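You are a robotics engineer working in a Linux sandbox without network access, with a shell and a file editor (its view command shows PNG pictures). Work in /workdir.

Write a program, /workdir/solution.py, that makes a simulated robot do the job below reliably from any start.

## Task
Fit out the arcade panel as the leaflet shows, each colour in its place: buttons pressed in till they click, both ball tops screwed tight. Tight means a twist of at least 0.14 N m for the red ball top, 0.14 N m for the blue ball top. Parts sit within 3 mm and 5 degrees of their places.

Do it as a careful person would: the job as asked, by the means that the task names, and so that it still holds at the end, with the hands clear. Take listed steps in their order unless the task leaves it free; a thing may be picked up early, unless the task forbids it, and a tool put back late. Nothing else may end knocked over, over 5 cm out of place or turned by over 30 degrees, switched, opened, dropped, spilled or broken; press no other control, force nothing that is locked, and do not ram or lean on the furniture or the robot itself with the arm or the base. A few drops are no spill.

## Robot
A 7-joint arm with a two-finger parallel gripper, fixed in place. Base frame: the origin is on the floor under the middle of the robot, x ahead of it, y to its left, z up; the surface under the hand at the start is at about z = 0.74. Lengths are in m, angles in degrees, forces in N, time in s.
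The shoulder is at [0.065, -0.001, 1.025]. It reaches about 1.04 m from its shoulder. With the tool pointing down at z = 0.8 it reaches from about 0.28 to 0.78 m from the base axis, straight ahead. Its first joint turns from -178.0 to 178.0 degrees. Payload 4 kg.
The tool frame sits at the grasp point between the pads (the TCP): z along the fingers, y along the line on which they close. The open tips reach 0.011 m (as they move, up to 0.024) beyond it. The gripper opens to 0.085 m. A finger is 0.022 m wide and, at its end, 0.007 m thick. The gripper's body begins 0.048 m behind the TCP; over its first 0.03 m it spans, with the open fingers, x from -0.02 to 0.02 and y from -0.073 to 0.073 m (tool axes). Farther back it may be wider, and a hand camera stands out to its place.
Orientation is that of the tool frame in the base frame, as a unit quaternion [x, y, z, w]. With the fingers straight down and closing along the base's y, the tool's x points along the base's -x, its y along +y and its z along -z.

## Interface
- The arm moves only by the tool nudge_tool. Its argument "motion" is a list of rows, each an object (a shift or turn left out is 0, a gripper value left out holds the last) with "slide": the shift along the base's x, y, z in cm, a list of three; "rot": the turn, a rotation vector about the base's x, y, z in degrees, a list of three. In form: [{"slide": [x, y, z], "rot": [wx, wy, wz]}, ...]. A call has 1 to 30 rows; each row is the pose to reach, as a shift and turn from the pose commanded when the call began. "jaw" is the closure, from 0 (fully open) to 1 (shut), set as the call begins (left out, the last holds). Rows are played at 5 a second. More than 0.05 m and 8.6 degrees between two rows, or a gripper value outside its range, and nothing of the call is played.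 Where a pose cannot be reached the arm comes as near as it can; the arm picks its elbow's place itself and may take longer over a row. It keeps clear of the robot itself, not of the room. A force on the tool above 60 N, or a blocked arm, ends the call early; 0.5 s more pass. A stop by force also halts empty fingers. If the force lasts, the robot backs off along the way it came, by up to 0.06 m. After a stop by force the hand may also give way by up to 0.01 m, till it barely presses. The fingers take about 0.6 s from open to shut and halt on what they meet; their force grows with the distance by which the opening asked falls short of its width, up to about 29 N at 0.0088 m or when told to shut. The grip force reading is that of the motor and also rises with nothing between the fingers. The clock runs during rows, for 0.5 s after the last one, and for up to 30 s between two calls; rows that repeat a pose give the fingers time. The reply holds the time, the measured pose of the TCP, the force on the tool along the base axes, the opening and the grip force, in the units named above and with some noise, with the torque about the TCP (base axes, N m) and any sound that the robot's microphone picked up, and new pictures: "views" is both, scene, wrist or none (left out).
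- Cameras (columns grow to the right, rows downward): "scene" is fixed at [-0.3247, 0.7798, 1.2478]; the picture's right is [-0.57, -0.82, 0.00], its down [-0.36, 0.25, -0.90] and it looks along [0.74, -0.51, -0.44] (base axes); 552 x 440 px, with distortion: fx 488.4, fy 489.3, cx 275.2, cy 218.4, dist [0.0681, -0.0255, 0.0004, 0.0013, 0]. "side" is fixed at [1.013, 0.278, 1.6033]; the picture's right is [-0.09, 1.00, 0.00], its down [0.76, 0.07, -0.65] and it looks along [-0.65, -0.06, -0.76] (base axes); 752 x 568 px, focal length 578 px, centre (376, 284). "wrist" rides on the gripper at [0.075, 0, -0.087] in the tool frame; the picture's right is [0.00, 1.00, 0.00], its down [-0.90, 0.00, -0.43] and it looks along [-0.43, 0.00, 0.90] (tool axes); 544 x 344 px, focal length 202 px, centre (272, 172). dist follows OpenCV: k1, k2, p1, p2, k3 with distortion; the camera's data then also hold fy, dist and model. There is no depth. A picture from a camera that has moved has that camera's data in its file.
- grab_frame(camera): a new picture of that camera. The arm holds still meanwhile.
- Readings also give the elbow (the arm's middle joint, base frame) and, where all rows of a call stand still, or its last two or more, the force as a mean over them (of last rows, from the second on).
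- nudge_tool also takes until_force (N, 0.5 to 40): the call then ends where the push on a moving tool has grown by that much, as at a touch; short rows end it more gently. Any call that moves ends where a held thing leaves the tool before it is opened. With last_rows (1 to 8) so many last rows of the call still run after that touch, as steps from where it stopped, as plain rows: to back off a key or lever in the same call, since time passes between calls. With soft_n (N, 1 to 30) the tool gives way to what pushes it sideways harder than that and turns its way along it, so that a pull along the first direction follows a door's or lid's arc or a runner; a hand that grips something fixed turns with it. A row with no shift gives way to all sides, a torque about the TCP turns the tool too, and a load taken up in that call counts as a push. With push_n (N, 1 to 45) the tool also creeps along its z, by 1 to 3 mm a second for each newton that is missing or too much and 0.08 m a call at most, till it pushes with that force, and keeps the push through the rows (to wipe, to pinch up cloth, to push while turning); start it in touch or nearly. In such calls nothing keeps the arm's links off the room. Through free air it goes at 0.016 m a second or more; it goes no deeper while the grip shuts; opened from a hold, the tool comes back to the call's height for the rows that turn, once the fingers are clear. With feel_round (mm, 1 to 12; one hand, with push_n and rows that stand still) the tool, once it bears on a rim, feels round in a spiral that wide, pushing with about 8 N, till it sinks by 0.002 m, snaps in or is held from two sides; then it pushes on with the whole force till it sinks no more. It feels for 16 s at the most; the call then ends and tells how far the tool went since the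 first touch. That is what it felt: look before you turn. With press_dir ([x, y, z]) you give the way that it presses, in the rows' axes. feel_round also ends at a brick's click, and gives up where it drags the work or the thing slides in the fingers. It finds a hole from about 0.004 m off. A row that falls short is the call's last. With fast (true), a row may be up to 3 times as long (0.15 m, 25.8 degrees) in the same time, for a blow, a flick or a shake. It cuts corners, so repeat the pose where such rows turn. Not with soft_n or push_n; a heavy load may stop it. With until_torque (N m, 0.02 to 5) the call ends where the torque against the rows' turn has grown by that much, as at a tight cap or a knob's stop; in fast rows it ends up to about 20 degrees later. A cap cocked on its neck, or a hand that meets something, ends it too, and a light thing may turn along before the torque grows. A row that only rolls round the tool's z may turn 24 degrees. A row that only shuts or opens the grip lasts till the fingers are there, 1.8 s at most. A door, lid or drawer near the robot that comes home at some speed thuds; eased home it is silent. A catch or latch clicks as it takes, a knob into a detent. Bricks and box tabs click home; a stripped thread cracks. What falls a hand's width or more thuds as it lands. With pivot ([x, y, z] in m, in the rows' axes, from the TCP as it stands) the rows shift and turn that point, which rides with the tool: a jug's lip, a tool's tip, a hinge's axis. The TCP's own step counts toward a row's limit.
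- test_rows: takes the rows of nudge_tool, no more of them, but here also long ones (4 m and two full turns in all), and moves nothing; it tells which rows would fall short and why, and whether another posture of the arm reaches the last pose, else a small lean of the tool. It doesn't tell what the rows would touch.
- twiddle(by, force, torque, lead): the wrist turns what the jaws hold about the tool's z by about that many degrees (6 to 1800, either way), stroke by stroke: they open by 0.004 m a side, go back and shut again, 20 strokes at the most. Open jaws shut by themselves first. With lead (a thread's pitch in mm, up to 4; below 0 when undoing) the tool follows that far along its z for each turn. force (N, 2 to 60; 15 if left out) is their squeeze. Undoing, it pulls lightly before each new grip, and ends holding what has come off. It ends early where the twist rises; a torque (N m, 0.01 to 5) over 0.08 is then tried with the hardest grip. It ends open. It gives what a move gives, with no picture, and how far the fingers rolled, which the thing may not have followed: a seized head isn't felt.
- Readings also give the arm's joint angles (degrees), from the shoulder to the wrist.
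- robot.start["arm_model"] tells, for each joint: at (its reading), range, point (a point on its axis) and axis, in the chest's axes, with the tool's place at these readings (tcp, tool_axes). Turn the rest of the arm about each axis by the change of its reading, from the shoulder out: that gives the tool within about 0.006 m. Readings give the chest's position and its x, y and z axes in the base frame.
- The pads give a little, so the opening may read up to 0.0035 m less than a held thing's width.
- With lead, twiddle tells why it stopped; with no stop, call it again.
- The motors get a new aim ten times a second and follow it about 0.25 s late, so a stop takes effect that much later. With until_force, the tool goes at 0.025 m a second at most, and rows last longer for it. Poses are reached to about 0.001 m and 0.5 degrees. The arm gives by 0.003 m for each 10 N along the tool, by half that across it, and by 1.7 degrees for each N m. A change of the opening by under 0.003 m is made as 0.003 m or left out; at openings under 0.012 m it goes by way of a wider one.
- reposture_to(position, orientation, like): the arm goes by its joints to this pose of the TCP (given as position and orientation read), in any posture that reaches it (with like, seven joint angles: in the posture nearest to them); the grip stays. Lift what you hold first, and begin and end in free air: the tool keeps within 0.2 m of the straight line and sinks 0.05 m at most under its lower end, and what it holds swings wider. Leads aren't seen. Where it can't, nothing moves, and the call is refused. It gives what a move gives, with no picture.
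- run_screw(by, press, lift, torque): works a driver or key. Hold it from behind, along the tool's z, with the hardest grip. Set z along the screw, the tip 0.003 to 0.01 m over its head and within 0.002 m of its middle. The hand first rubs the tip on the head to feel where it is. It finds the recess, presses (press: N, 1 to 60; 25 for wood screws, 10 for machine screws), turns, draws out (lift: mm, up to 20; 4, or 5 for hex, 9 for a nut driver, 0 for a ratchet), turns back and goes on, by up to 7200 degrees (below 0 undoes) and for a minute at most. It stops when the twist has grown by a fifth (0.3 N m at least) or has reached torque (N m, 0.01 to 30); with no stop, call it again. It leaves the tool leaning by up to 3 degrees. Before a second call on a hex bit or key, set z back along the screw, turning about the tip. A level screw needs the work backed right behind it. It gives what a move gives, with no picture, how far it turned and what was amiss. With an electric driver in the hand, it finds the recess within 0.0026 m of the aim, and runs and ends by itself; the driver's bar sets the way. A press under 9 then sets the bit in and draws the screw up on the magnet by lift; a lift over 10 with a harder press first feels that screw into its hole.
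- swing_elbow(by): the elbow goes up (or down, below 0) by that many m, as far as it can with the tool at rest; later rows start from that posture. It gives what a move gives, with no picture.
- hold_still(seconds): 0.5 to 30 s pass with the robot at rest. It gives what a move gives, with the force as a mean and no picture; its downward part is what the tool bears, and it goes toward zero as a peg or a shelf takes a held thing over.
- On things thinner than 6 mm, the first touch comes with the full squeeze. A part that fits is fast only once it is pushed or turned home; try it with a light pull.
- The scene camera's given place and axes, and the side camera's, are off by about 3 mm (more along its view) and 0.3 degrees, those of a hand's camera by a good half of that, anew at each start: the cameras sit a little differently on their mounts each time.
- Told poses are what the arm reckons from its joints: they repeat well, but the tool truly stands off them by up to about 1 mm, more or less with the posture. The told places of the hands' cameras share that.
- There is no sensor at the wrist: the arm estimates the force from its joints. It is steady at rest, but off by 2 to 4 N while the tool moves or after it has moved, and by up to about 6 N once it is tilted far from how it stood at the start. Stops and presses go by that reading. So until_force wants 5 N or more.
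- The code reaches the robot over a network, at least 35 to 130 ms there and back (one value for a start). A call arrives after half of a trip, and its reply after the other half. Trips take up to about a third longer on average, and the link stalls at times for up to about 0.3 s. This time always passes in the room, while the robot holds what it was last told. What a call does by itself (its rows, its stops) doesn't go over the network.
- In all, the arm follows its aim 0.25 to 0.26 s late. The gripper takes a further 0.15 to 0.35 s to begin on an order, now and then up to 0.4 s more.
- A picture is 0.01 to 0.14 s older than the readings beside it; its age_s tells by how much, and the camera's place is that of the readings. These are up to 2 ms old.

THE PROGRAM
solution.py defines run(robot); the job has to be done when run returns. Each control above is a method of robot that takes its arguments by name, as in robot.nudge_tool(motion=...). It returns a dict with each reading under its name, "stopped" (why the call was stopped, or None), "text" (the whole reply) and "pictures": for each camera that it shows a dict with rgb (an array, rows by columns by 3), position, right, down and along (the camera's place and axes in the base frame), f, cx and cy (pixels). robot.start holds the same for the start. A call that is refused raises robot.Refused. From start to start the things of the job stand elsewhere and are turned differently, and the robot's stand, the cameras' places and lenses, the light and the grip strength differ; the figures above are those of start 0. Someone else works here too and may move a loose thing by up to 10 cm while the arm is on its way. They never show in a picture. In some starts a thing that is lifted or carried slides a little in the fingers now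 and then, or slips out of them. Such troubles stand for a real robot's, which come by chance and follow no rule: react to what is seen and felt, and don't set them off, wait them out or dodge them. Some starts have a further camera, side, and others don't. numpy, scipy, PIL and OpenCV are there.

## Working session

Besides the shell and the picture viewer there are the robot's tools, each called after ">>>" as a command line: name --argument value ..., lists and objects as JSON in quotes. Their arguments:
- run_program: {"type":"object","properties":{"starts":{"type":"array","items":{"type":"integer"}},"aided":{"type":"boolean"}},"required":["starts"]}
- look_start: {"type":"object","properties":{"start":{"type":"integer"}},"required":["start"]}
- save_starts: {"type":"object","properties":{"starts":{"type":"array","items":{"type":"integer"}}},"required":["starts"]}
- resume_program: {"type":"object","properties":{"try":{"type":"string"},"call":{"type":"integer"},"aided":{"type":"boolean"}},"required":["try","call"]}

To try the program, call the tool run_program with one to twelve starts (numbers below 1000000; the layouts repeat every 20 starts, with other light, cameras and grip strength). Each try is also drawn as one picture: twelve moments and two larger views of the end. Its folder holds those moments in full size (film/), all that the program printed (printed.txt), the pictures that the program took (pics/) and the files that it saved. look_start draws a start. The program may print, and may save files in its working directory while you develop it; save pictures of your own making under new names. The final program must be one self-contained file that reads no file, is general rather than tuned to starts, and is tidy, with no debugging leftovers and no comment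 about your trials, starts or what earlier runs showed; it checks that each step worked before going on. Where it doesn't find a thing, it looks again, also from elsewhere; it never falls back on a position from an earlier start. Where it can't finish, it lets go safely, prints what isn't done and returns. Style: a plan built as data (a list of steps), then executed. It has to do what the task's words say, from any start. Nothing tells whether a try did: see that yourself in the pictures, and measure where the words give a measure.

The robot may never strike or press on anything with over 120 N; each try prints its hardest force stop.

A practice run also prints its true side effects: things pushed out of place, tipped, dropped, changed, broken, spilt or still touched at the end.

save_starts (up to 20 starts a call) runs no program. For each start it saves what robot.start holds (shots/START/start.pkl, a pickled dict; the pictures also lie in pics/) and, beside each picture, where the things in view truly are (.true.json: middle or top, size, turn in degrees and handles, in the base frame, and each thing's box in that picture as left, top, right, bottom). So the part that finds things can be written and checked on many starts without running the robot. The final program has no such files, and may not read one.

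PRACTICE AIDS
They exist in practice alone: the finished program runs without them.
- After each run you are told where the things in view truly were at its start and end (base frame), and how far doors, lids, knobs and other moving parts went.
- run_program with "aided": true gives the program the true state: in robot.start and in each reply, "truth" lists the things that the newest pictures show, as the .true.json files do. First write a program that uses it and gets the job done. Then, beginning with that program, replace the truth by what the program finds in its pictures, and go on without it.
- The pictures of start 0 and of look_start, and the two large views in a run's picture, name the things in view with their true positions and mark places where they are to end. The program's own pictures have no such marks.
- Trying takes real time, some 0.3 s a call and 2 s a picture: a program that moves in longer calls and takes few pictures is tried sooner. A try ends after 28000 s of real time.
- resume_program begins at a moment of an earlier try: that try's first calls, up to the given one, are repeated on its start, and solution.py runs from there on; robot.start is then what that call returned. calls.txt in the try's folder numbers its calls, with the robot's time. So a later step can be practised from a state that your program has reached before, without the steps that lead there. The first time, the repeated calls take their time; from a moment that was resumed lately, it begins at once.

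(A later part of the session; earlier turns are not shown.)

```bash
cd /workdir; cat src/b_panel.py src/c_parts.py
```

```text
# ---------------------------------------------------------------- finding the panel

def panel_pattern(yaw, cell):
    """How the panel looks from above, in three layers: grey amid wood, the two stripes, the holes."""
    ticks = np.arange(-round(0.29 / cell), round(0.29 / cell) + 1) * cell
    model = Panel(np.zeros(3), yaw)
    points = np.stack([*np.meshgrid(ticks, ticks), np.zeros((len(ticks),) * 2)], -1)
    uv, beside = model.local(points)[..., :2], model.outside_by(points)

    def mean_over(region):
        return region / region.sum()

    def stripe(box):
        along = (uv[..., 0] > box[0]) & (uv[..., 0] < box[1])
        return mean_over(along * np.exp(-0.5 * ((uv[..., 1] - box[2:].mean()) / cell) ** 2))

    to_hole = np.linalg.norm(uv[:, :, None] - np.array(list(HOLES.values())), axis=-1).min(-1)
    return np.stack([mean_over((beside > 0) & (beside < 0.025)) - mean_over(beside < 0),
                     stripe(RED_STRIPE) - stripe(BLUE_STRIPE),
                     mean_over(abs(to_hole - 0.02) < 0.004) - mean_over(to_hole < 0.013)], -1).astype(np.float32)


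def panel_layers(view, grid):
    """The three layers of panel_pattern as a view shows them on a level grid; nil where it shows nothing."""
    pixels = view.project(grid)
    rgb = cv2.GaussianBlur(np.maximum(view.colours(pixels), 1), (0, 0), 0.6)
    warmth = (rgb[..., 0] - rgb[..., 2]) / (rgb.sum(-1) + 20)
    light = np.log(rgb.sum(-1) + 20)
    layers = np.stack([np.clip((warmth - 0.1) * 7, -0.5, 0.5),
                       np.clip((warmth - cv2.medianBlur(warmth, 5)) * 8, -0.8, 0.8),
                       np.clip((light - cv2.GaussianBlur(light, (0, 0), 4)) * 3, -0.8, 0.4)], -1)
    return layers * view.shows(pixels)[..., None]


def guess_panel(views, around, span, levels, cell=4 * MM):
    """The pose, within span of a point and on one of the levels, in which the views look most like the panel."""
    ticks = np.arange(-span - 0.3, span + 0.3, cell)
    x, y = np.meshgrid(around[0] + ticks, around[1] + ticks)
    maps = [sum(panel_layers(view, np.stack([x, y, np.full_like(x, z)], -1)) for view in views) for z in levels]

    def best_of(yaws):
        found = []
        for yaw in yaws:
            pattern = panel_pattern(yaw, cell)
            for z, layers in zip(levels, maps):
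                _, score, _, corner = cv2.minMaxLoc(cv2.matchTemplate(layers.astype(np.float32), pattern, cv2.TM_CCORR))
                column, row = np.array(corner) + len(pattern) // 2
                found.append((score, Panel(np.array([x[row, column], y[row, column], z]), yaw)))
        return max(found, key=lambda entry: entry[0])[1]

    return best_of(best_of(np.arange(-180, 180, 4.0)).yaw + np.arange(-3, 3.1, 0.75))


def panel_edges():
    """Edges on the panel's top: places, outward normals, the colour change across them, and the side to see
    them from (a wall lies next to the rim of a hole or of the panel, and blurs it from the other side)."""
    edges = []
    for centre in HOLES.values():
        for angle in range(0, 360, 15):
            normal = heading(angle)[:2]
            edges.append((centre + HOLE_RADIUS * normal, normal, (0.33, 0.33, 0.33), -1))
    for (left, right, front, back), change, side, counts in (
            (RED_STRIPE, (-1, 0, 0), 0, (25, 2)), (BLUE_STRIPE, (0, 0, -1), 0, (25, 2)),
            (PANEL_OUTLINE, (1, 0, -1), 1, (50, 20))):
        for share in (np.arange(counts[0]) + 0.5) / counts[0]:
            edges += [((left + share * (right - left), v), (0, sign), change, side) for v, sign in ((front, -1), (back, 1))]
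        for share in (np.arange(counts[1]) + 0.5) / counts[1]:
            edges += [((u, front + share * (back - front)), (sign, 0), change, side) for u, sign in ((left, -1), (right, 1))]
    return [np.array(column, float) for column in zip(*edges)]


def match_panel_edges(view, panel, reach):
    """The panel's edges as found in a view: places on the panel, pixels, normals, and how many were due."""
    places, outward, changes, sides = panel_edges()
    points = panel.world(places)
    pixels = view.project(points)
    along = unit(view.project(panel.world(places + 0.1 * MM * outward[:, ::-1] * [1, -1])) - pixels)
    normals = along[:, ::-1] * [1, -1]
    normals *= np.sign(((view.project(panel.world(places + 0.1 * MM * outward)) - pixels) * normals).sum(1))[:, None]
    facing = ((points - view.position) * (panel.world(places + outward) - points)).sum(1)
    due = view.shows(pixels, border=6) & (facing * sides >= 0)
    if not due.any():
        return places[due], pixels[due], normals[due], 0
    found, strength = find_edges(view, pixels[due], normals[due], reach, changes[due])
    clear = strength > 3
    return places[due][clear], found[clear], normals[due][clear], int(due.sum())


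def fit_panel(views, panel, freedom, mount_freedom=(0,) * 6, reaches=(8, 4, 2, 2)):
    """Move the panel (x, y, z in mm, yaw) and the camera's mount till the panel's edges match in all views.

    The freedoms tell by how much each figure may be off. Returns the panel, the mount and the share that matches.
    """
    freedom = np.concatenate([freedom, mount_freedom])
    change, share = np.zeros(10), 0.0

    def posed(figures):
        shift = figures * freedom
        return panel.moved(shift[:4]), [view.remounted(view.mount + shift[4:]) for view in views]

    for reach in reaches:
        moved, cameras = posed(change)
        matches = [match_panel_edges(view, moved, reach) for view in cameras]

        def gaps(figures):
            trial, trial_cameras = posed(figures)
            return np.concatenate([((view.project(trial.world(places)) - pixels) * normals).sum(1)
                                   for view, (places, pixels, normals, _) in zip(trial_cameras, matches)])

        change = least_squares(lambda figures: np.append(gaps(figures), 0.7 * figures), change,
                               loss="soft_l1", f_scale=0.15 * reach, max_nfev=20).x
        share = float((np.abs(gaps(change)) < 0.8).sum() / max(sum(match[3] for match in matches), 40))
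    moved, cameras = posed(change)
    return moved, cameras[0].mount, share


# ---------------------------------------------------------------- finding the parts

@dataclass(eq=False)
class Part:
    """A part by the middle of its foot and the axis from there to its head; sure, if seen from several sides."""
    kind: str
    colour: str
    foot: np.ndarray
    axis: np.ndarray
    match: float = 0.0
    sure: bool = False

    @property
    def name(self):
        return f"{self.colour} {self.kind}"

    @property
    def waist(self):
        """The middle of its widest part, where the fingers take it."""
        return self.foot + self.axis * WAISTS[self.kind]

    @property
    def middle(self):
        return self.foot + self.axis * HEIGHTS[self.kind] / 2

    @property
    def upright(self):
        return self.axis[2] > np.cos(np.radians(12))

    def bodies(self):
        return rings(self.kind, self.foot, self.axis, count=24)

    def lowest(self):
        return min(body[:, 2].min() for body in self.bodies())

    def highest(self):
        return max(body[:, 2].max() for body in self.bodies())


def stances(kind):
    """The axes that a part can have at rest."""
    if kind == "button":
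        return [UP, -UP] + [unit(heading(turn) + rise * UP) for rise in (0.15, 1) for turn in range(0, 360, 20)]
    if kind == "sleeve":
        return [UP] + [heading(turn) for turn in range(0, 180, 15)]
    return [UP]


def white_balance(view, panel):
    """The gains that make the panel's top grey."""
    uv = box(np.linspace(-0.2, 0.2, 60), np.linspace(-0.072, -0.06, 4), (0,))[:, :2]
    grey = np.median(view.colours(view.project(panel.world(uv))), axis=0)
    return grey.mean() / grey


def colour_masks(view, panel, gains):
    """A mask for each colour of the kit, and masks of the panel's top, of the wood, and of all beside the panel."""
    balanced = cv2.GaussianBlur((view.rgb * gains / 255).astype(np.float32), (0, 0), 0.7)
    hue, saturation, value = cv2.split(cv2.cvtColor(balanced, cv2.COLOR_RGB2HSV))
    hue = (hue + 30) % 360 - 30
    top = (cv2.erode(view.cover([panel.corners()]), disk(3)) & view.free) > 0
    beside = view.cover([[panel.corners(), panel.corners(-PANEL_OVER_BOARD)]], grow=1) < view.free
    wood = beside & (abs(hue - 33) < 8) & (abs(saturation - 0.45) < 0.2) & (value > 0.15)

    def light_of(surface):
        usual = np.median(value[surface]) if surface.any() else 0.4
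        sums = [cv2.blur(np.float32(layer), (61, 61)) for layer in (surface * value.clip(0.6 * usual, 1.4 * usual), surface)]
        return (sums[0] + 0.01 * usual) / (sums[1] + 0.01)

    light = value / np.where(top, light_of(top), light_of(wood))
    vivid = saturation > (np.median(saturation[wood]) if wood.sum() > 3000 else 0.46) + 0.13
    masks = {colour: (hue >= low) & (hue < high) & (saturation > least if least else vivid & (light > 0.6))
             for colour, (low, high, least) in HUES.items()}
    masks["white"] = (saturation < 0.27) & (light > np.where(top, 1.5, 0.8))
    masks["black"] = np.where(top, light < 0.8, (light < 0.55) | (saturation < 0.33))
    return {colour: np.uint8(mask & (top | beside) & (light > 0.2) ** (colour != "black"))
            for colour, mask in masks.items()}, top, wood, beside


def disk(size):
    return cv2.getStructuringElement(cv2.MORPH_ELLIPSE, (int(size) // 2 * 2 + 1,) * 2)


def find_spots(view, panel, gains):
    """The patches of a part's colour and size in a view, each as a rough Part."""
    masks, top, wood, beside = colour_masks(view, panel, gains)
    holes = view.cover([rings("hole", panel.world(place))[0] for place in HOLES.values()], grow=1)
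    masks = {colour: mask & (1 - holes) if colour == "black" else mask for colour, mask in masks.items()}
    scale = view.focal[0] / (view.position[2] - panel.board)
    taken, spots = np.zeros_like(view.free), []
    for colour, mask in masks.items():
        closed = cv2.morphologyEx(mask & (1 - taken), cv2.MORPH_CLOSE, disk(3))
        for contour in cv2.findContours(closed, cv2.RETR_CCOMP, cv2.CHAIN_APPROX_NONE)[0]:
            if cv2.contourArea(contour) < (0.035 * scale) ** 2:
                cv2.drawContours(closed, [contour], -1, 1, -1)
        solid = cv2.morphologyEx(closed, cv2.MORPH_OPEN, disk(max(3, 0.008 * scale)))
        for contour in cv2.findContours(solid, cv2.RETR_EXTERNAL, cv2.CHAIN_APPROX_NONE)[0]:
            blob = cv2.fillConvexPoly(np.zeros_like(solid), cv2.convexHull(contour), 1)
            pixels = np.argwhere(blob)[:, ::-1]
            level = panel.top if top[blob > 0].mean() > 0.5 else panel.board
            outline = view.on_level(contour[:, 0], level + 18 * MM)
            width, length = sorted(cv2.minAreaRect(np.float32(outline[:, :2] / MM))[1])
            around = cv2.dilate(blob, disk(0.024 * scale)) > cv2.dilate(blob, disk(0.008 * scale))
            on_ground = (around & (top | wood)).sum() > 0.6 * (around & (top | beside)).sum()
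            if on_ground and (7 if colour == "black" else 17) < width < 55 and 10 < length < 80:
                kind = "button" if colour != "black" else "disc" if width > 26 else "sleeve"
                waist = view.on_level(pixels.mean(0), level + 18 * MM)
                spots.append(Part(kind, colour, waist - WAISTS[kind] * UP, UP))
                taken |= cv2.dilate(blob, disk(0.014 * scale))
    return spots


def best_fits(views, guesses):
    """Fit each of the guessed parts to the views; the best match comes first."""
    fits = []
    for guess in guesses:
        turns = [UP, unit(np.cross(UP, guess.axis))] if abs(guess.axis[2]) < 1 else []
        foot, axis, shares = fit_outline(views, guess.kind, guess.foot, guess.axis, np.eye(3), turns, (5, 3, 2, 2))
        fits.append(Part(guess.kind, guess.colour, foot, axis, shares.clip(0).sum() / max((shares >= 0).sum(), 1)))
    return sorted(fits, key=lambda part: -part.match)


def standing_guesses(spot):
    """Each kind of a spot's colour, standing at that spot."""
    return [Part(kind, spot.colour, spot.waist - WAISTS[kind] * UP, UP) for kind in KINDS[spot.colour]]


def fallen_guesses(colour, middle, eye, level):
    """Each kind of a colour in each stance: about a middle, and slid along the line of sight onto a level."""
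    guesses = [Part(kind, colour, middle - axis * HEIGHTS[kind] / 2, axis) for kind in KINDS[colour] for axis in stances(kind)]
    sight = (middle - eye) / (middle - eye)[2]
    return guesses + [replace(guess, foot=guess.foot + sight * (level - guess.lowest())) for guess in guesses]


def meeting_point(origins, points):
    """The point nearest to the lines from each origin through its point; along a single line, the point itself."""
    across = [np.eye(3) * 1.001 - np.outer(line, line) for line in unit(np.subtract(points, origins))]
    return np.linalg.solve(sum(across), sum(weight @ point for weight, point in zip(across, points)))


def fit_in_hand(view, part, rotation):
    """Where a held part is now: it may have slid along the pads, and swung round the line between them."""
    across, line, down = rotation.apply(np.eye(3))
    fits = []
    for slide in (0, 4, 8, -4):
        for swing in (0,) if part.kind == "ball" else (0, -12, 12):
            axis = Rotation.from_rotvec(swing * line, degrees=True).apply(part.axis)
            foot = part.waist + slide * MM * down - axis * WAISTS[part.kind]
            foot, axis, shares = fit_outline([view], part.kind, foot, axis, [across, line, down],
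                                             [] if part.kind == "ball" else [line], (3, 2, 2), in_hand=True)
            fits.append(replace(part, foot=foot, axis=axis, match=shares[0]))
    return max(fits, key=lambda fit: fit.match)
```

```bash
cd /workdir; cat src/d_hand.py src/e_bench.py
```

```text
# ---------------------------------------------------------------- the hand

class Setback(Exception):
    """A step went wrong and has to be begun again."""


class Impasse(Exception):
    """The job cannot go on."""


def pointing(yaw, tilt=0.0):
    """The tool pointing down with its camera looking towards yaw; tilt swings the fingers that way."""
    return Rotation.from_euler("ZY", [yaw, -tilt], degrees=True) * Rotation.from_quat([0, 1, 0, 0])


def easy_yaw(position):
    """The yaw at which the last joint is in the middle of its range."""
    return bearing(position) - 180


def hand_points(opening):
    """Points all over the hand and its camera, in the tool's axes."""
    fingers = [(body[:, None] * share + body * (1 - share)).reshape(-1, 3)
               for body in finger_bodies(opening) for share in (0.25, 0.5)]
    palm = box(np.linspace(-0.02, 0.02, 5), np.linspace(-0.073, 0.073, 15), (-0.048, -0.078))
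    wrist = np.array([0.045 * heading(turn) - depth * UP for turn in range(0, 360, 15) for depth in (0.07, 0.11, 0.16, 0.22)])
    camera = box(np.linspace(0.04, 0.1, 7), np.linspace(-0.045, 0.045, 9), (-0.07, -0.11))
    return np.unique(np.round(np.concatenate(fingers + [palm, wrist, camera]), 4), axis=0)


class Hand:
    """Moves the tool and keeps track of the pose that was commanded."""

    def __init__(self, robot):
        self.robot = robot
        self.mount = np.zeros(6)
        self.sounds = []
        self.take_over(robot.start)

    @property
    def measured(self):
        return np.array(self.reading["position"], float), Rotation.from_quat(self.reading["orientation"])

    @property
    def height(self):
        return self.reading["position"][2]

    @property
    def opening(self):
        return self.reading["opening"]

    @property
    def rotation(self):
        return pointing(self.yaw, self.tilt)

    def measured_yaw(self):
        """The yaw, counted on without a jump over the whole range of the last joint."""
        position, rotation = self.measured
        near = easy_yaw(position) + self.reading["joint angles"][6]
        return near + wrap(bearing(rotation.apply([0, 1, 0])) - 90 - near)

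    def note(self, reading):
        self.reading = reading
        if reading.get("heard"):
            self.sounds.append(str(reading["heard"]))

    def take_over(self, reading):
        """Go on from the pose that a reading gives."""
        self.note(reading)
        self.position, rotation = self.measured
        self.yaw = self.measured_yaw()
        fingers = rotation.apply(UP)
        self.tilt = float(np.degrees(np.arctan2(fingers @ heading(self.yaw), -fingers[2])))
        self.commanded = rotation

    def move(self, position=None, yaw=None, tilt=None, step=0.045, rest=0, opening=None, **options):
        """Go straight to a pose. Returns whether the tool got there without a stop."""
        start = np.array([*self.position, self.yaw, self.tilt])
        goal = np.array([*(self.position if position is None else position),
                         self.yaw if yaw is None else yaw, self.tilt if tilt is None else tilt])
        count = int(max(np.ceil(np.linalg.norm((goal - start)[:3]) / step), np.ceil(abs(goal - start)[3:].sum() / 8), 1))
        poses = list(np.linspace(start, goal, count + 1)[1:]) + [goal] * rest
        if opening is not None:
            options["jaw"] = float(np.clip(1 - opening / FULL_OPENING, 0, 1))
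        while poses:
            size = 21 if abs(goal - start)[3:].sum() > 160 else 30
            if not self.play(poses[:size], options):
                return False
            poses = poses[size:]
        return True

    def play(self, poses, options):
        rows = [{"slide": ((pose[:3] - self.position) * 100).tolist(),
                 "rot": (pointing(*pose[3:]) * self.commanded.inv()).as_rotvec(degrees=True).tolist()} for pose in poses]
        reading = self.robot.nudge_tool(motion=rows, **options)
        self.note(reading)
        reached, way = self.measured[0], unit(poses[-1][:3] - self.position)
        if reading["stopped"] and "as was asked" in reading["stopped"]:
            self.position = self.position + way * ((reached - self.position) @ way)
            return False
        if reading["stopped"] or any(key.startswith("out of reach") for key in reading):
            self.take_over(reading)
            return False
        self.position, (self.yaw, self.tilt) = poses[-1][:3], poses[-1][3:]
        self.commanded = self.rotation
        at_rest = len(poses) > 1 and np.array_equal(poses[-1], poses[-2])
        if at_rest and np.linalg.norm(reached - self.position) > 1.5 * MM:
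            self.position = reached
        return True

    def go(self, *pose, **options):
        """A move through free air, which has to get there."""
        if not self.move(*pose, **options):
            raise self.setback()

    def setback(self):
        return Setback(f"a move ended early ({(self.reading['stopped'] or 'out of reach').split(';')[0]})")

    def feel_to(self, z, force=6, step=5 * MM):
        """Go up or down to a height, or till something bears against the tool. Returns whether nothing did."""
        if self.move(at_height(self.position, z), step=step, until_force=force):
            return True
        if "as was asked" not in (self.reading["stopped"] or ""):
            raise self.setback()
        return False

    def roll(self, yaw):
        """Turn about the tool's own axis."""
        angles = np.linspace(0, self.yaw - yaw, int(abs(self.yaw - yaw) / 14) + 2)[1:]
        self.note(self.robot.nudge_tool(motion=[{"rot": self.commanded.apply(angle * UP).tolist()} for angle in angles]))
        if self.reading["stopped"]:
            self.take_over(self.reading)
        else:
            self.commanded = self.commanded * Rotation.from_rotvec(angles[-1] * UP, degrees=True)
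            self.yaw = yaw

    def set_opening(self, opening):
        self.move(opening=opening, rest=1)

    def reposture(self, position, yaw):
        """Go to a pose high over the table, with the elbow up and the wrist joints near their middles."""
        like = [bearing(position), 25.0, 0.0, 75.0, 0.0, 80.0, float(yaw - easy_yaw(position))]
        try:
            self.take_over(self.robot.reposture_to(position=position.tolist(), like=like,
                                                   orientation=pointing(yaw).as_quat().tolist()))
        except self.robot.Refused:
            self.move(at_height(self.position, max(position[2], self.position[2])))
        self.move(position, yaw, 0.0, rest=1)

    def view(self):
        picture = self.robot.grab_frame(camera="wrist")["pictures"]["wrist"]
        return wrist_view(picture, *self.measured, self.opening, self.mount)


# ---------------------------------------------------------------- the bench

class Bench:
    """What is known of the panel and the parts, and the looks that keep it up to date."""

    def __init__(self, robot):
        self.robot = robot
        self.hand = Hand(robot)
        self.panel = None
        self.gains = np.ones(3)
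        self.loose = []
        self.dismissed = []
        self.done = []

    @property
    def home_yaw(self):
        """The yaw square to the panel with the camera on the side away from the robot."""
        easy = easy_yaw(self.panel.middle)
        return easy + wrap(2 * (self.panel.yaw - 90 - easy)) / 2

    @property
    def travel_height(self):
        return max(part.highest() for part in self.fixtures() + self.solid()) + 55 * MM

    def seated(self, step):
        """A step's part as it stands when it is home."""
        return Part(step.kind, step.colour, self.panel.world(step.place, SEATS[step.kind]), UP)

    def fixtures(self):
        """The shafts and the parts that are fitted."""
        shafts = [Part("shaft", "grey", self.panel.world(place), UP) for place in SHAFTS.values()]
        return shafts + [self.seated(step) for step in self.done]

    def solid(self):
        """The loose parts that are more than a doubtful patch."""
        return [part for part in self.loose if part.sure or part.match > 0.3]

    def level_under(self, point):
        return self.panel.top if self.panel.outside_by(point) < 0 else self.panel.board

    def masked(self, view):
        """A view without the fixtures, as far as they stand over the panel."""
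        return view.without([body for part in self.fixtures() for body in part.bodies() if body[:, 2].max() > self.panel.top + MM])

    def look(self):
        return self.masked(self.hand.view())

    def travel(self, position, yaw, tilt=0.0, **options):
        """Go up clear of everything on the bench, then over to a pose."""
        hand = self.hand
        if hand.position[2] < self.travel_height - 2 * MM:
            hand.go(at_height(hand.position, self.travel_height))
        hand.go(position, yaw, tilt, rest=1, **options)

    def lookout(self, point, height, yaw):
        """The TCP's place, at a height, that brings the camera nearly over a point."""
        return at_height(point + (0.075 - 0.15 * (height + 0.087 - point[2])) * heading(yaw), height)

    def look_at(self, point, height, yaw, **options):
        self.travel(self.lookout(point, height, yaw), yaw, **options)
        return self.look()

    # ---- the panel

    def find_panel(self):
        """Find the panel roughly in the pictures at hand, and make sure of it from above."""
        hand, level = self.hand, TABLE_HEIGHT + PANEL_OVER_TABLE
        pictures = self.robot.start["pictures"]
        fixed = [View(picture) for camera, picture in pictures.items() if camera != "wrist"]
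        views = [hand.view()]
        for direction in (None, 0, 50, -50, 100, -100):
            if direction is not None:
                hand.reposture(at_height(0.45 * heading(direction), level + 0.35), direction - 180)
                fixed, views = [], views + [hand.view()]
            self.panel = guess_panel(fixed + views, (0.1, 0.0), 0.8, [level])
            if not 0.25 < np.hypot(*self.panel.middle[:2]) < 0.8:
                continue
            hand.reposture(self.panel.middle + 0.05 * heading(self.home_yaw) + 0.24 * UP, self.home_yaw)
            views.append(hand.view())
            guess = guess_panel(views[-1:], self.panel.middle, 0.1, level + np.arange(-0.03, 0.031, 0.015))
            self.panel, _, share = fit_panel(views[-1:], guess, (10, 10, 15, 2))
            if share > 0.5:
                return views[-1]
        raise Impasse("the panel was not found")

    def touch_panel(self):
        """The height of the panel's top, felt with the shut fingertips."""
        hand, reach = self.hand, tip_reach(0.0)
        self.travel(at_height(self.panel.world(BARE_SPOTS[0]), self.travel_height), self.home_yaw, opening=0.0)
        hand.go(at_height(hand.position, self.panel.top + reach + 12 * MM))
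        for _ in range(3):
            hand.feel_to(self.panel.top + reach - 12 * MM, force=5, step=1.5 * MM)
            top = hand.height - reach
            hand.go(hand.position + 8 * MM * UP)
            if abs(top - self.panel.top) < 6 * MM:
                return top
        raise Setback("the panel's top was not felt where it was seen")

    def calibrate(self):
        """Find the panel and calibrate the wrist camera on it. Returns the views that were taken for that."""
        views = [self.find_panel()]
        self.gains = white_balance(views[0], self.panel)
        lift, home = (self.touch_panel() - self.panel.top) / MM, self.home_yaw
        side = np.sign(heading(self.panel.yaw) @ heading(home + 90))
        for u, v, height, turn in STOCK_LOOKS:
            self.travel(self.panel.world((side * u, v), height), home + turn, opening=0.05)
            views.append(self.look())
        views = [view.remounted(np.array([0, 0.43, -0.9, 0, 0, 0]) * lift) for view in views]
        panel, mount, share = fit_panel(views, self.panel.moved((0, 0, lift, 0)), (5, 5, 0, 1), (2, 2, 2, 0.3, 0.3, 0.3))
        if share < 0.45:
            raise Setback("the camera could not be calibrated on the panel")
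        self.panel, self.hand.mount = panel, mount
        return [view.remounted(mount) for view in views]

    def take_stock(self):
        """Find the panel and the parts around it."""
        for _ in range(3):
            try:
                views = self.calibrate()
            except Setback as setback:
                print(f"{setback}; looking again")
                self.hand.move(at_height(self.hand.position, self.panel.top + 0.24))
                continue
            for view in views:
                self.note_parts(view, views)
            return
        raise Impasse("the panel could not be measured")

    def follow_panel(self, view):
        """The panel's place as a view from nearby has it, and whether that view agrees with what is known."""
        panel, _, share = fit_panel([view], self.panel, (0.5, 0.5, 0, 0.03), reaches=(4, 2))
        trace("follow", None, shift=self.panel.local(panel.middle), share=share)
        return (panel if share > 0.4 else self.panel), share > 0.55

    def find_panel_again(self):
        """Look from high up whether the panel has been moved."""
        self.travel(self.panel.middle + 0.05 * heading(self.home_yaw) + 0.24 * UP, self.home_yaw)
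        view = self.hand.view()
        guesses = [self.panel, guess_panel([view], self.panel.middle, 0.13, [self.panel.top])]
        panel, _, share = max((fit_panel([view], guess, (10, 10, 0, 2)) for guess in guesses), key=lambda fit: fit[2])
        if share > 0.3 and np.abs(panel.corners() - self.panel.corners()).max() > 2 * MM:
            self.panel = panel

    # ---- the loose parts

    def beside_panel(self, view, part):
        """The view without the panel where that can hide the part."""
        return view.without([self.panel.corners()], grow=1) if part.waist[2] < self.panel.top else view

    def spots(self, view):
        """The spots that a view shows from steeply enough above."""
        return [spot for spot in find_spots(view, self.panel, self.gains) if unit(view.position - spot.waist)[2] > 0.6]

    def note_parts(self, view, views=(), sought=None):
        """Add the parts that a view shows and that aren't known yet; any spot of the sought colour counts."""
        for spot in self.spots(view):
            if any(known.colour == spot.colour and flat_distance(known.middle, spot.middle) < 0.02
                   for known in self.loose + self.dismissed):
                continue
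            best, *others = best_fits([self.beside_panel(other, spot) for other in views or [view]], standing_guesses(spot))
            if views and best.match > 0.45 and np.linalg.norm(best.waist - spot.waist) < 0.025:
                self.loose.append(replace(best, sure=all(best.match > other.match + 0.08 for other in others)))
            elif best.match > (0.4 if spot.colour in FAINT_COLOURS else 0.15) or spot.colour == sought:
                self.loose.append(replace(spot, match=best.match))

    def study(self, rough):
        """Look at a doubtful part from three sides, to learn what it is and how it lies, or that it is none."""
        self.loose.remove(rough)
        self.dismissed.append(rough)
        height, yaw = self.travel_height + 0.02, easy_yaw(rough.middle)
        views, sightings = [], []
        for side in (90, 180, 270):
            position = self.lookout(rough.middle + 0.065 * heading(yaw + side), height, yaw)
            if self.room(position, yaw, 0.05) < 0 or not 0.22 < np.hypot(*position[:2]) < 0.75:
                continue
            self.travel(position, yaw, opening=0.05)
            views.append(self.look())
            near = [spot.waist for spot in self.spots(views[-1])
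                    if spot.colour == rough.colour and flat_distance(spot.waist, rough.middle) < 0.03]
            if near:
                sightings.append((views[-1].position, min(near, key=lambda point: flat_distance(point, rough.middle))))
        if not sightings:
            return
        eyes, points = zip(*sightings)
        middle = meeting_point(eyes, points)
        guesses = fallen_guesses(rough.colour, middle, np.mean(eyes, axis=0), self.level_under(middle))
        fits = best_fits([self.beside_panel(view, rough) for view in views], guesses)
        part = max(fits, key=lambda fit: fit.match - (0.05 if 0.25 < abs(fit.axis[2]) < 1 else 0))
        trace("study", None, rough=rough, middle=_b(middle) / 1000, part=part, seen=len(sightings))
        known = any(np.linalg.norm(part.middle - other.middle) < 0.01 for other in self.loose if other.sure)
        if part.match > (0.4 if part.colour in FAINT_COLOURS else 0.25) and not known:
            self.dismissed.remove(rough)
            self.loose.append(replace(part, sure=True))

    def confirm(self, part, view):
        """Whether a view from above shows a part where it is thought to be, and in its colour."""
        foot, _, shares = fit_outline([self.beside_panel(view, part)], part.kind, part.foot, part.axis)
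        colours = {spot.colour for spot in self.spots(view) if flat_distance(spot.waist, part.middle) < 0.01}
        trace("A", None, part=part, moved=foot - part.foot, share=shares[0], colours=colours)
        outlined = shares[0] > 0.3 and np.linalg.norm(foot - part.foot) < 5 * MM
        if outlined:
            part.foot = foot
        return part.colour in colours or (outlined and not colours) or shares[0] < 0

    def candidates(self, step):
        """The loose parts that are fit for a step, the nearest to its place first."""
        parts = [part for part in self.loose if part.sure and (part.kind, part.colour) == (step.kind, step.colour)]
        return sorted(parts, key=lambda part: flat_distance(part.waist, self.panel.world(step.place)))

    def search(self, step, near):
        """Look over the bench, outwards from a place, till one more part for a step is found."""
        count, self.dismissed = len(self.candidates(step)), []
        places = sorted(self.panel.world(SEARCH_LOOKS), key=lambda place: flat_distance(place, near))
        for place in [None, at_height(near, self.panel.top)] + places:
            try:
                if place is not None:
                    position = self.lookout(place, self.panel.top + 0.2, easy_yaw(place))
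                    position[:2] = unit(position[:2]) * np.clip(np.hypot(*position[:2]), 0.27, 0.68)
                    self.travel(position, easy_yaw(place), opening=0.05)
                    self.note_parts(self.look(), sought=step.colour)
                doubtful = [part for part in self.loose if part.colour == step.colour and not part.sure]
                for part in sorted(doubtful, key=lambda part: flat_distance(part.middle, near) - 0.5 * part.match):
                    self.study(part)
                    if len(self.candidates(step)) > count:
                        return
            except Setback:
                continue

    # ---- room for the hand

    def room(self, position, yaw, opening, leave_out=None, tilt=0.0):
        """The least gap between the hand in a pose and the panel, the parts and the leaflet behind the panel."""
        points = position + pointing(yaw, tilt).apply(hand_points(opening))
        top = self.panel.top - (10 * MM if self.panel.outside_by(position) < 0 else 0)
        gaps = [np.maximum(self.panel.outside_by(points), points[:, 2] - top).min(),
                (0.13 + 0.5 * (points[:, 2] - self.panel.board) - self.panel.local(points)[:, 1]).min()]
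        for part in self.solid() + self.fixtures():
            if part is not leave_out and flat_distance(part.waist, position) < 0.3:
                for body in part.bodies():
                    middle = body.mean(0)
                    radius = np.linalg.norm(body[:, :2] - middle[:2], axis=1).max()
                    gaps.append(np.maximum(np.linalg.norm(points[:, :2] - middle[:2], axis=1) - radius,
                                           points[:, 2] - body[:, 2].max()).min())
        return min(gaps)

    def merit(self, position, yaw, opening, leave_out=None, tilt=0.0):
        """How good a pose of the hand is: first by its room, then by how little the wrist has to turn."""
        turn = abs(yaw - easy_yaw(position))
        if turn > 168:
            return -1.0
        return (min(self.room(position, yaw, opening, leave_out, tilt), 8 * MM) - 0.05 * MM * max(turn - 135, 0)
                - 0.004 * MM * (abs(yaw - self.hand.yaw) + 2 * abs(yaw - self.home_yaw)))

    def yaws(self):
        return self.home_yaw + np.arange(-180, 181, 15)
```

```bash
cd /workdir; cat src/f_job.py
```

```text
# ---------------------------------------------------------------- the steps

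@dataclass
class Step:
    kind: str
    colour: str
    where: str

    @property
    def place(self):
        return {**HOLES, **SHAFTS}[self.where]

    def __str__(self):
        return f"{self.colour} {self.kind} at {self.where}"


def build_plan():
    """The leaflet's steps, in its order."""
    rows = (("player 1 back", ("red", "yellow", "green")), ("player 1 front", ("blue", "white", "purple")),
            ("player 2 back", ("green", "white", "red")), ("player 2 front", ("yellow", "purple", "blue")))
    plan = [Step("button", colour, f"{row} {column + 1}") for row, colours in rows for column, colour in enumerate(colours)]
    plan.append(Step("button", "orange", "start"))
    plan += [Step(kind, "black", stick) for kind in ("sleeve", "disc") for stick in SHAFTS]
    plan += [Step("ball", "red", "player 1 stick"), Step("ball", "blue", "player 2 stick")]
    return plan


@dataclass
class Grasp:
    """A way to take a part: the hand's turn, its shift along the pads, the width that it meets, and a drawback."""
    yaw: float
    tilt: float
    shift: float
    width: float
    drawback: float

    def position(self, part):
        depth = GRIPS[part.kind].depth - (0 if part.upright else 3 * MM)
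        return part.waist - pointing(self.yaw, self.tilt).apply([self.shift, 0, depth])

    def wide(self, part):
        """The opening to come with."""
        return max(GRIPS[part.kind].wide, self.width + 16 * MM)


def grasps(part, yaws):
    """The ways to take a part. One that has fallen over is best taken with its head towards the camera."""
    width = GRIPS[part.kind].width
    if part.upright:
        ways = [(yaw, 0, width, 0) for yaw in yaws]
    elif part.axis[2] < -0.9:
        ways = [(yaw, tilt, width, drawback) for yaw in yaws for tilt, drawback in ((15, 0), (0, 1))]
    else:
        ends = (180, 0) if part.kind == "sleeve" else (180,)
        ways = [(end, tilt, width, drawback) for end in ends for tilt, drawback in ((15, 0), (0, 1))] + [(0, 0, width, 5)]
        ways += [(side, 0, HEIGHTS[part.kind], 5) for side in (90, -90) if abs(part.axis[2]) < 0.3]
        ways = [(bearing(part.axis) + turn + lap, *rest) for turn, *rest in ways for lap in (-720, -360, 0, 360)]
    return [Grasp(yaw, tilt, shift * MM, width, (drawback + abs(shift) / 4) * MM)
            for yaw, tilt, width, drawback in ways for shift in (0, 5, -5)]


class Carrier:
    """Takes parts up and sets them down. held is the part in the fingers, in the tool's axes."""

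    def __init__(self, bench):
        self.bench, self.hand = bench, bench.hand
        self.held = None
        self.missing_at = None

    @property
    def swing(self):
        """By how much the held part's head is swung from the palm towards the camera."""
        return (np.degrees(np.arctan2(self.held.axis[0], -self.held.axis[2])) + 135) % 360 - 135

    def held_part(self):
        position, rotation = self.hand.measured
        return replace(self.held, foot=position + rotation.apply(self.held.foot), axis=rotation.apply(self.held.axis))

    def in_tool_axes(self, part):
        position, rotation = self.hand.measured
        return replace(part, foot=rotation.inv().apply(part.foot - position), axis=rotation.inv().apply(part.axis))

    def miss(self, place, why):
        """The Setback for a part that is to be looked for anew."""
        self.held, self.missing_at = None, place
        return Setback(why)

    def check_grip(self):
        if abs(self.hand.opening - GRIPS[self.held.kind].width) > 3 * MM:
            raise Setback("the part has slipped")

    def choose_grasp(self, part):
        return max(grasps(part, self.bench.yaws()), key=lambda grasp: self.bench.merit(
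            grasp.position(part), grasp.yaw, grasp.wide(part), part, grasp.tilt) - grasp.drawback)

    def locate(self, step):
        """Find a part for the step and look at it from above. Returns it with that view."""
        bench = self.bench
        if self.missing_at is not None or not bench.candidates(step):
            bench.search(step, self.hand.position if self.missing_at is None else self.missing_at)
            self.missing_at = None
        if not bench.candidates(step):
            raise Impasse(f"no {step.colour} {step.kind} is to be seen")
        part = bench.candidates(step)[0]
        grasp = self.choose_grasp(part)
        view = bench.look_at(part.waist, bench.travel_height, grasp.yaw, opening=grasp.wide(part))
        if not bench.confirm(part, view):
            bench.loose.remove(part)
            raise self.miss(part.waist, "the part is no longer where it was")
        bench.note_parts(view)
        return part, view

    def reach_for(self, part, grasp):
        """Lower the open fingers round a part; to the surface, if it lies that low. Returns whether they met that."""
        bench, hand = self.bench, self.hand
        position, wide = grasp.position(part), grasp.wide(part)
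        bench.travel(at_height(position, bench.travel_height), grasp.yaw, grasp.tilt, opening=wide)
        hand.go(position + 35 * MM * UP, rest=1)
        low = position[2] - tip_reach(grasp.width) < bench.level_under(position)
        if hand.feel_to(position[2] - (5 * MM if low else 0)):
            return False
        if hand.height - tip_reach(wide) > part.waist[2] + 1 * MM:
            bench.loose.remove(part)
            raise self.miss(part.waist, "the fingers met something on the way down")
        hand.go(at_height(hand.position, hand.height + tip_reach(grasp.width) - tip_reach(wide)))
        return True

    def see_between_fingers(self, part, from_above):
        """The part as it is seen from above and from the open hand, unless the panel hides it there."""
        views = [self.bench.beside_panel(view, part) for view in (from_above, self.bench.look())]
        foot, _, shares = fit_outline(views, part.kind, part.foot, part.axis, np.eye(3), (), (5, 3, 2, 2), part.upright)
        rivals = best_fits(views, [guess for guess in standing_guesses(part) if guess.kind != part.kind])
        trace("B", None, part=replace(part, foot=foot, match=shares[1]), rivals=rivals)
        if shares[1] < 0:
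            return part
        if shares[1] < 0.2 or np.linalg.norm(foot - part.foot) > 7 * MM or (rivals and rivals[0].match > shares.mean() + 0.05):
            raise self.miss(part.waist, "the part is not between the fingers")
        return replace(part, foot=foot)

    def fetch(self, step):
        """Take a part for the step and lift it clear."""
        bench, hand = self.bench, self.hand
        part, from_above = self.locate(step)
        grasp = self.choose_grasp(part)
        trace("grasp", step, grasp=grasp)
        grounded = self.reach_for(part, grasp)
        bench.loose.remove(part)
        part = self.see_between_fingers(part, from_above)
        if part.kind == "sleeve" and part.axis @ heading(grasp.yaw) > 0.7:
            part = replace(part, foot=part.foot + part.axis * HEIGHTS["sleeve"], axis=-part.axis)
        position = at_height(grasp.position(part), hand.position[2]) if grounded else grasp.position(part)
        if np.linalg.norm(position - hand.position) > 1.5 * MM:
            hand.move(position, step=3 * MM, until_force=6)
        hand.set_opening(0.0)
        if abs(hand.opening - grasp.width) > 3 * MM:
            hand.set_opening(grasp.wide(part))
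            raise self.miss(part.waist, "the grip has the wrong width")
        self.held = self.in_tool_axes(part)
        if abs(self.held.axis[1]) < 0.7:
            self.held.foot[1], self.held.axis = 0.0, unit(self.held.axis * [1, 0, 1])
        hand.go(hand.position + 20 * MM * UP, step=7 * MM)

    def see_held(self, view):
        """Note how the part lies in the fingers; changes within the picture's error don't count."""
        fit = self.in_tool_axes(fit_in_hand(view, self.held_part(), self.hand.measured[1]))
        trace("C", None, view=view, held=self.held, fit=fit)
        if fit.match > 0.3:
            shift, error = fit.waist - self.held.waist, np.array([0.8, 0, 2]) * MM
            waist = self.held.waist + shift * np.clip(np.abs(shift) / (error + 1e-9) - 1, 0, 1)
            axis = fit.axis if fit.axis @ self.held.axis < np.cos(np.radians(3)) else self.held.axis
            self.held = replace(self.held, foot=waist - axis * WAISTS[fit.kind], axis=axis)

    def set_down(self):
        """Put the held part on a bare spot of the panel, as nearly upright as the hand can be tilted."""
        bench, hand, held = self.bench, self.hand, self.held
        if abs(held.axis[1]) > 0.7 or self.swing < -MOST_TILT - 10:
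            tilt, turns = 0.0, (-60, -45, 45, 60)
        else:
            tilt = max(-self.swing, RIGHTING_TILT)
            turns = (-105, -90, -75, 75, 90, 105) if tilt < -MOST_TILT else range(-90, 91, 30)
        poses = []
        for spot in bench.panel.world(BARE_SPOTS):
            gap = min(flat_distance(spot, part.waist) for part in bench.solid() + bench.fixtures()) - 0.04
            for yaw in easy_yaw(spot) + np.array(turns):
                rotation = pointing(yaw, tilt)
                drop = replace(held, foot=rotation.apply(held.foot), axis=rotation.apply(held.axis)).lowest()
                position = at_height(spot - rotation.apply(held.waist), spot[2] - drop)
                poses.append((min(gap, bench.merit(position, yaw, 0.05, tilt=tilt)), position, yaw))
        _, position, yaw = max(poses, key=lambda pose: pose[0])
        trace("set down", None, held=held, tilt=tilt, yaw=yaw, merit=_)
        bench.travel(at_height(position, bench.travel_height + 0.02), yaw, tilt)
        hand.go(position + 14 * MM * UP, rest=1)
        hand.feel_to(position[2] - 8 * MM, step=2 * MM)
        part = self.held_part()
        hand.set_opening(hand.opening + 12 * MM)
        self.held, self.missing_at = None, part.middle
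        bench.loose.append(replace(part, sure=False))
        hand.go(hand.position + 30 * MM * UP, step=10 * MM)

    def empty_hand(self):
        """Set down what is held, or note where it was lost."""
        if self.held is not None:
            self.hand.move(rest=3)
            if self.hand.opening < 4 * MM:
                raise self.miss(self.hand.position, "the part has dropped")
            self.set_down()


class Fitter(Carrier):
    """Carries out steps.

    placed tells that the step's part is in its place, though perhaps not yet home; turned, how far a ball top is on.
    """

    def __init__(self, bench):
        super().__init__(bench)
        self.placed = False
        self.turned = 0.0

    def hover(self, step, height):
        """Hold the part upright over its place. Returns where the TCP is when the part's foot is at a height there."""
        bench, hand = self.bench, self.hand
        for first_look in (True, False):
            lowest = bench.panel.world(step.place, 0.03 if step.kind != "ball" else 0.06)
            yaw = max(bench.yaws(), key=lambda yaw: bench.merit(lowest, yaw, GRIPS[step.kind].ajar))
            bench.travel(at_height(lowest - pointing(yaw).apply(self.held.foot), bench.travel_height), yaw)
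            self.check_grip()
            view = hand.view()
            self.see_held(view)
            panel, agrees = bench.follow_panel(bench.masked(view).without(self.held_part().bodies()))
            if agrees or not first_look:
                break
            bench.find_panel_again()
        if abs(self.swing) > MOST_TILT:
            raise Setback("the part lies askew in the fingers")
        if abs(self.swing) > 1.5:
            hand.go(tilt=-self.swing)
        return panel.world(step.place, height) - hand.rotation.apply(self.held.foot)

    def tries(self, step, rim):
        """Bring the part just over a rim, again and again and a little aside. Yields where the TCP is as they meet."""
        hand = self.hand
        for number, (along, across) in enumerate(NUDGES):
            if number % 4 < 2:
                aim = self.hover(step, rim)
            position = aim + (along * heading(hand.yaw) + across * heading(hand.yaw + 90)) * MM
            hand.go(position + 9 * MM * UP, rest=1)
            yield position
            hand.go(at_height(hand.position, position[2] + 9 * MM))
        raise Setback("the part does not go on")

    def over_tips(self):
        """How far the fingertips stand beyond the held part's foot."""
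        return tip_reach(self.hand.opening) - self.held.foot[2] + 11 * MM * abs(np.sin(np.radians(self.hand.tilt)))

    def let_go(self, step):
        self.hand.set_opening(GRIPS[step.kind].ajar)
        self.held, self.placed = None, True

    def not_in_place(self, step, why):
        self.placed = False
        return self.miss(self.bench.panel.world(step.place), why)

    def insert_button(self, step):
        hand = self.hand
        for position in self.tries(step, 0.0):
            hand.feel_to(position[2] - np.clip(-self.over_tips() - 5 * MM, 5 * MM, 12 * MM), force=12, step=3 * MM)
            self.check_grip()
            trace("lowered", step, above=hand.height - position[2])
            if hand.height < position[2] - 3.5 * MM:
                return self.let_go(step)

    def press_button(self, step):
        """Press on the button with the shut fingertips till it clicks."""
        hand, button = self.hand, self.bench.seated(step)
        home = button.highest() + tip_reach(0.0)
        hand.go(at_height(hand.position, home + 26 * MM))
        hand.go(at_height(button.foot, home + 24 * MM), tilt=0.0, opening=0.0, rest=3)
        hand.sounds.clear()
        if not hand.feel_to(home + 6 * MM, force=10) and not hand.sounds:
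            raise self.not_in_place(step, "the button has not sunk into its hole")
        for force in (22, 32, 40):
            if not hand.sounds and hand.height > home - 4 * MM:
                hand.feel_to(home - 14 * MM, force=force, step=3 * MM)
                trace("pressed", step, above=hand.height - home, sounds=hand.sounds)
        if hand.height < home - 4 * MM or not (hand.sounds or hand.height < home + 1 * MM):
            raise self.not_in_place(step, "the button did not click")

    def thread_on(self, step):
        """Put a sleeve or a disc over its shaft and take it down to the panel."""
        hand = self.hand
        for position in self.tries(step, SHAFT_HEIGHT):
            depth = SHAFT_HEIGHT - max(self.over_tips(), 0) - 1.5 * MM
            hand.feel_to(position[2] - depth, force=12, step=3 * MM)
            self.check_grip()
            trace("lowered", step, above=hand.height - position[2])
            if hand.height < position[2] - 0.7 * depth:
                return self.let_go(step)

    def see_seated(self, step, too_high):
        """Rise, and see whether the part is down in its place rather than too_high above it."""
        hand, part = self.hand, self.bench.seated(step)
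        hand.go(at_height(hand.position, part.highest() + 48 * MM), rest=1)
        view = hand.view()
        (foot, _, down), (_, _, up) = (fit_outline([view], step.kind, part.foot + lift * UP, slides=[UP], reaches=(3, 2))
                                       for lift in (0, too_high))
        trace("D", step, view=view, off=foot - part.foot, down=down[0], up=up[0])
        return down[0] > max(up[0], 0.12) and abs(foot[2] - part.foot[2]) < 4 * MM

    def check_threaded(self, step):
        hand = self.hand
        for turn in (0, 45, -45):
            if turn:
                self.bench.travel(at_height(hand.position, self.bench.travel_height), self.bench.home_yaw + turn)
            if self.see_seated(step, 29 * MM):
                return
        raise self.not_in_place(step, "the part is not down on the panel")

    def start_thread(self, step):
        """Set the ball top on its shaft and turn it till it resists a light pull."""
        hand = self.hand
        if abs(self.held.waist[0]) > 2.5 * MM:
            raise Setback("the ball top is off the middle of the fingers")
        for position in self.tries(step, SHAFT_HEIGHT):
            yaw = hand.yaw
            hand.feel_to(position[2] - 8 * MM, force=5, step=3 * MM)
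            self.check_grip()
            touch = hand.height
            trace("lowered", step, above=touch - position[2])
            hand.go(at_height(hand.position, touch - 1.5 * MM))
            hand.roll(easy_yaw(position) - 155)
            if not hand.feel_to(touch + 7 * MM, force=7, step=2 * MM):
                self.turned = yaw - hand.yaw
                return self.let_go(step)
            hand.roll(yaw)

    def tighten(self, step):
        """Screw the ball top down, stroke by stroke with a light grip, till it is tight."""
        hand, grip, ball = self.hand, GRIPS["ball"], self.bench.seated(step)
        easy = easy_yaw(ball.foot)
        for _ in range(14):
            to_go = 360 * THREAD_TURNS - self.turned
            centre = ball.waist + (grip.depth + PITCH * max(to_go, 0) / 360) * UP
            hand.go(opening=grip.ajar)
            hand.go(centre, rest=1)
            if to_go <= -90 and self.is_tight():
                if self.see_seated(step, 8 * MM):
                    return
                raise Impasse(f"the {step} is tight, but not down on its shaft")
            stroke = float(np.clip(to_go + 90, 150, 310))
            hand.roll(easy + stroke / 2)
            hand.go(centre, opening=grip.width - 5 * MM, rest=2)
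            if hand.opening < grip.width - 3.5 * MM:
                hand.set_opening(grip.ajar)
                raise self.not_in_place(step, "the ball top is not on its shaft")
            hand.roll(easy - stroke / 2)
            self.turned += easy + stroke / 2 - hand.yaw
        raise Impasse(f"the {step} does not get tight")

    def mean_twist(self):
        """The torque against turning clockwise, as the mean over a few short turns."""
        twists = []
        for _ in range(6):
            self.hand.roll(self.hand.yaw - 2.5)
            twists.append(self.hand.reading["wrist_torque"][2])
        return np.mean(twists)

    def is_tight(self):
        """Turn the hand empty, and then with the hardest grip on the ball top: a tight one resists."""
        hand = self.hand
        hand.roll(self.bench.home_yaw + 30)
        idle = self.mean_twist()
        hand.set_opening(0.0)
        twist = self.mean_twist() - idle
        hand.set_opening(GRIPS["ball"].ajar)
        print(f"the ball top resists a twist of {twist:.2f} N m")
        return twist > TIGHT_TWIST

    def carry_out(self, step):
        place, finish = {"button": (self.insert_button, self.press_button), "sleeve": (self.thread_on, self.check_threaded),
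                         "disc": (self.thread_on, self.check_threaded), "ball": (self.start_thread, self.tighten)}[step.kind]
        self.placed = False
        for _ in range(12):
            try:
                if not self.placed:
                    self.empty_hand()
                    self.fetch(step)
                    if abs(self.swing) > MOST_TILT or abs(self.held.axis[1]) > 0.7:
                        raise Setback("the part has to be stood up first")
                    place(step)
                finish(step)
                self.bench.done.append(step)
                return
            except Setback as setback:
                print(f"{step}: {setback}")
                trace("setback", step, view=self.hand.view())
        raise Impasse(f"the {step} could not be fitted")

    def withdraw(self):
        """Put down what is held, and take the hand clear."""
        hand = self.hand
        try:
            self.empty_hand()
        except Setback:
            if self.held is not None:
                hand.move(at_height(hand.position, self.bench.panel.board), step=5 * MM, until_force=6)
        if hand.opening > 4 * MM:
            hand.set_opening(min(hand.opening + 10 * MM, FULL_OPENING))
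        hand.move(at_height(hand.position, max(hand.height, TABLE_HEIGHT + 0.33)))


def run(robot):
    plan = build_plan()
    bench = Bench(robot)
    fitter = Fitter(bench)
    try:
        bench.take_stock()
        trace("stock", None, bench=bench)
        for step in plan:
            fitter.carry_out(step)
    except (Impasse, robot.Refused) as trouble:
        print(f"stopped: {trouble}")
        print("not done:", ", ".join(str(step) for step in plan if step not in bench.done))
    fitter.withdraw()
```

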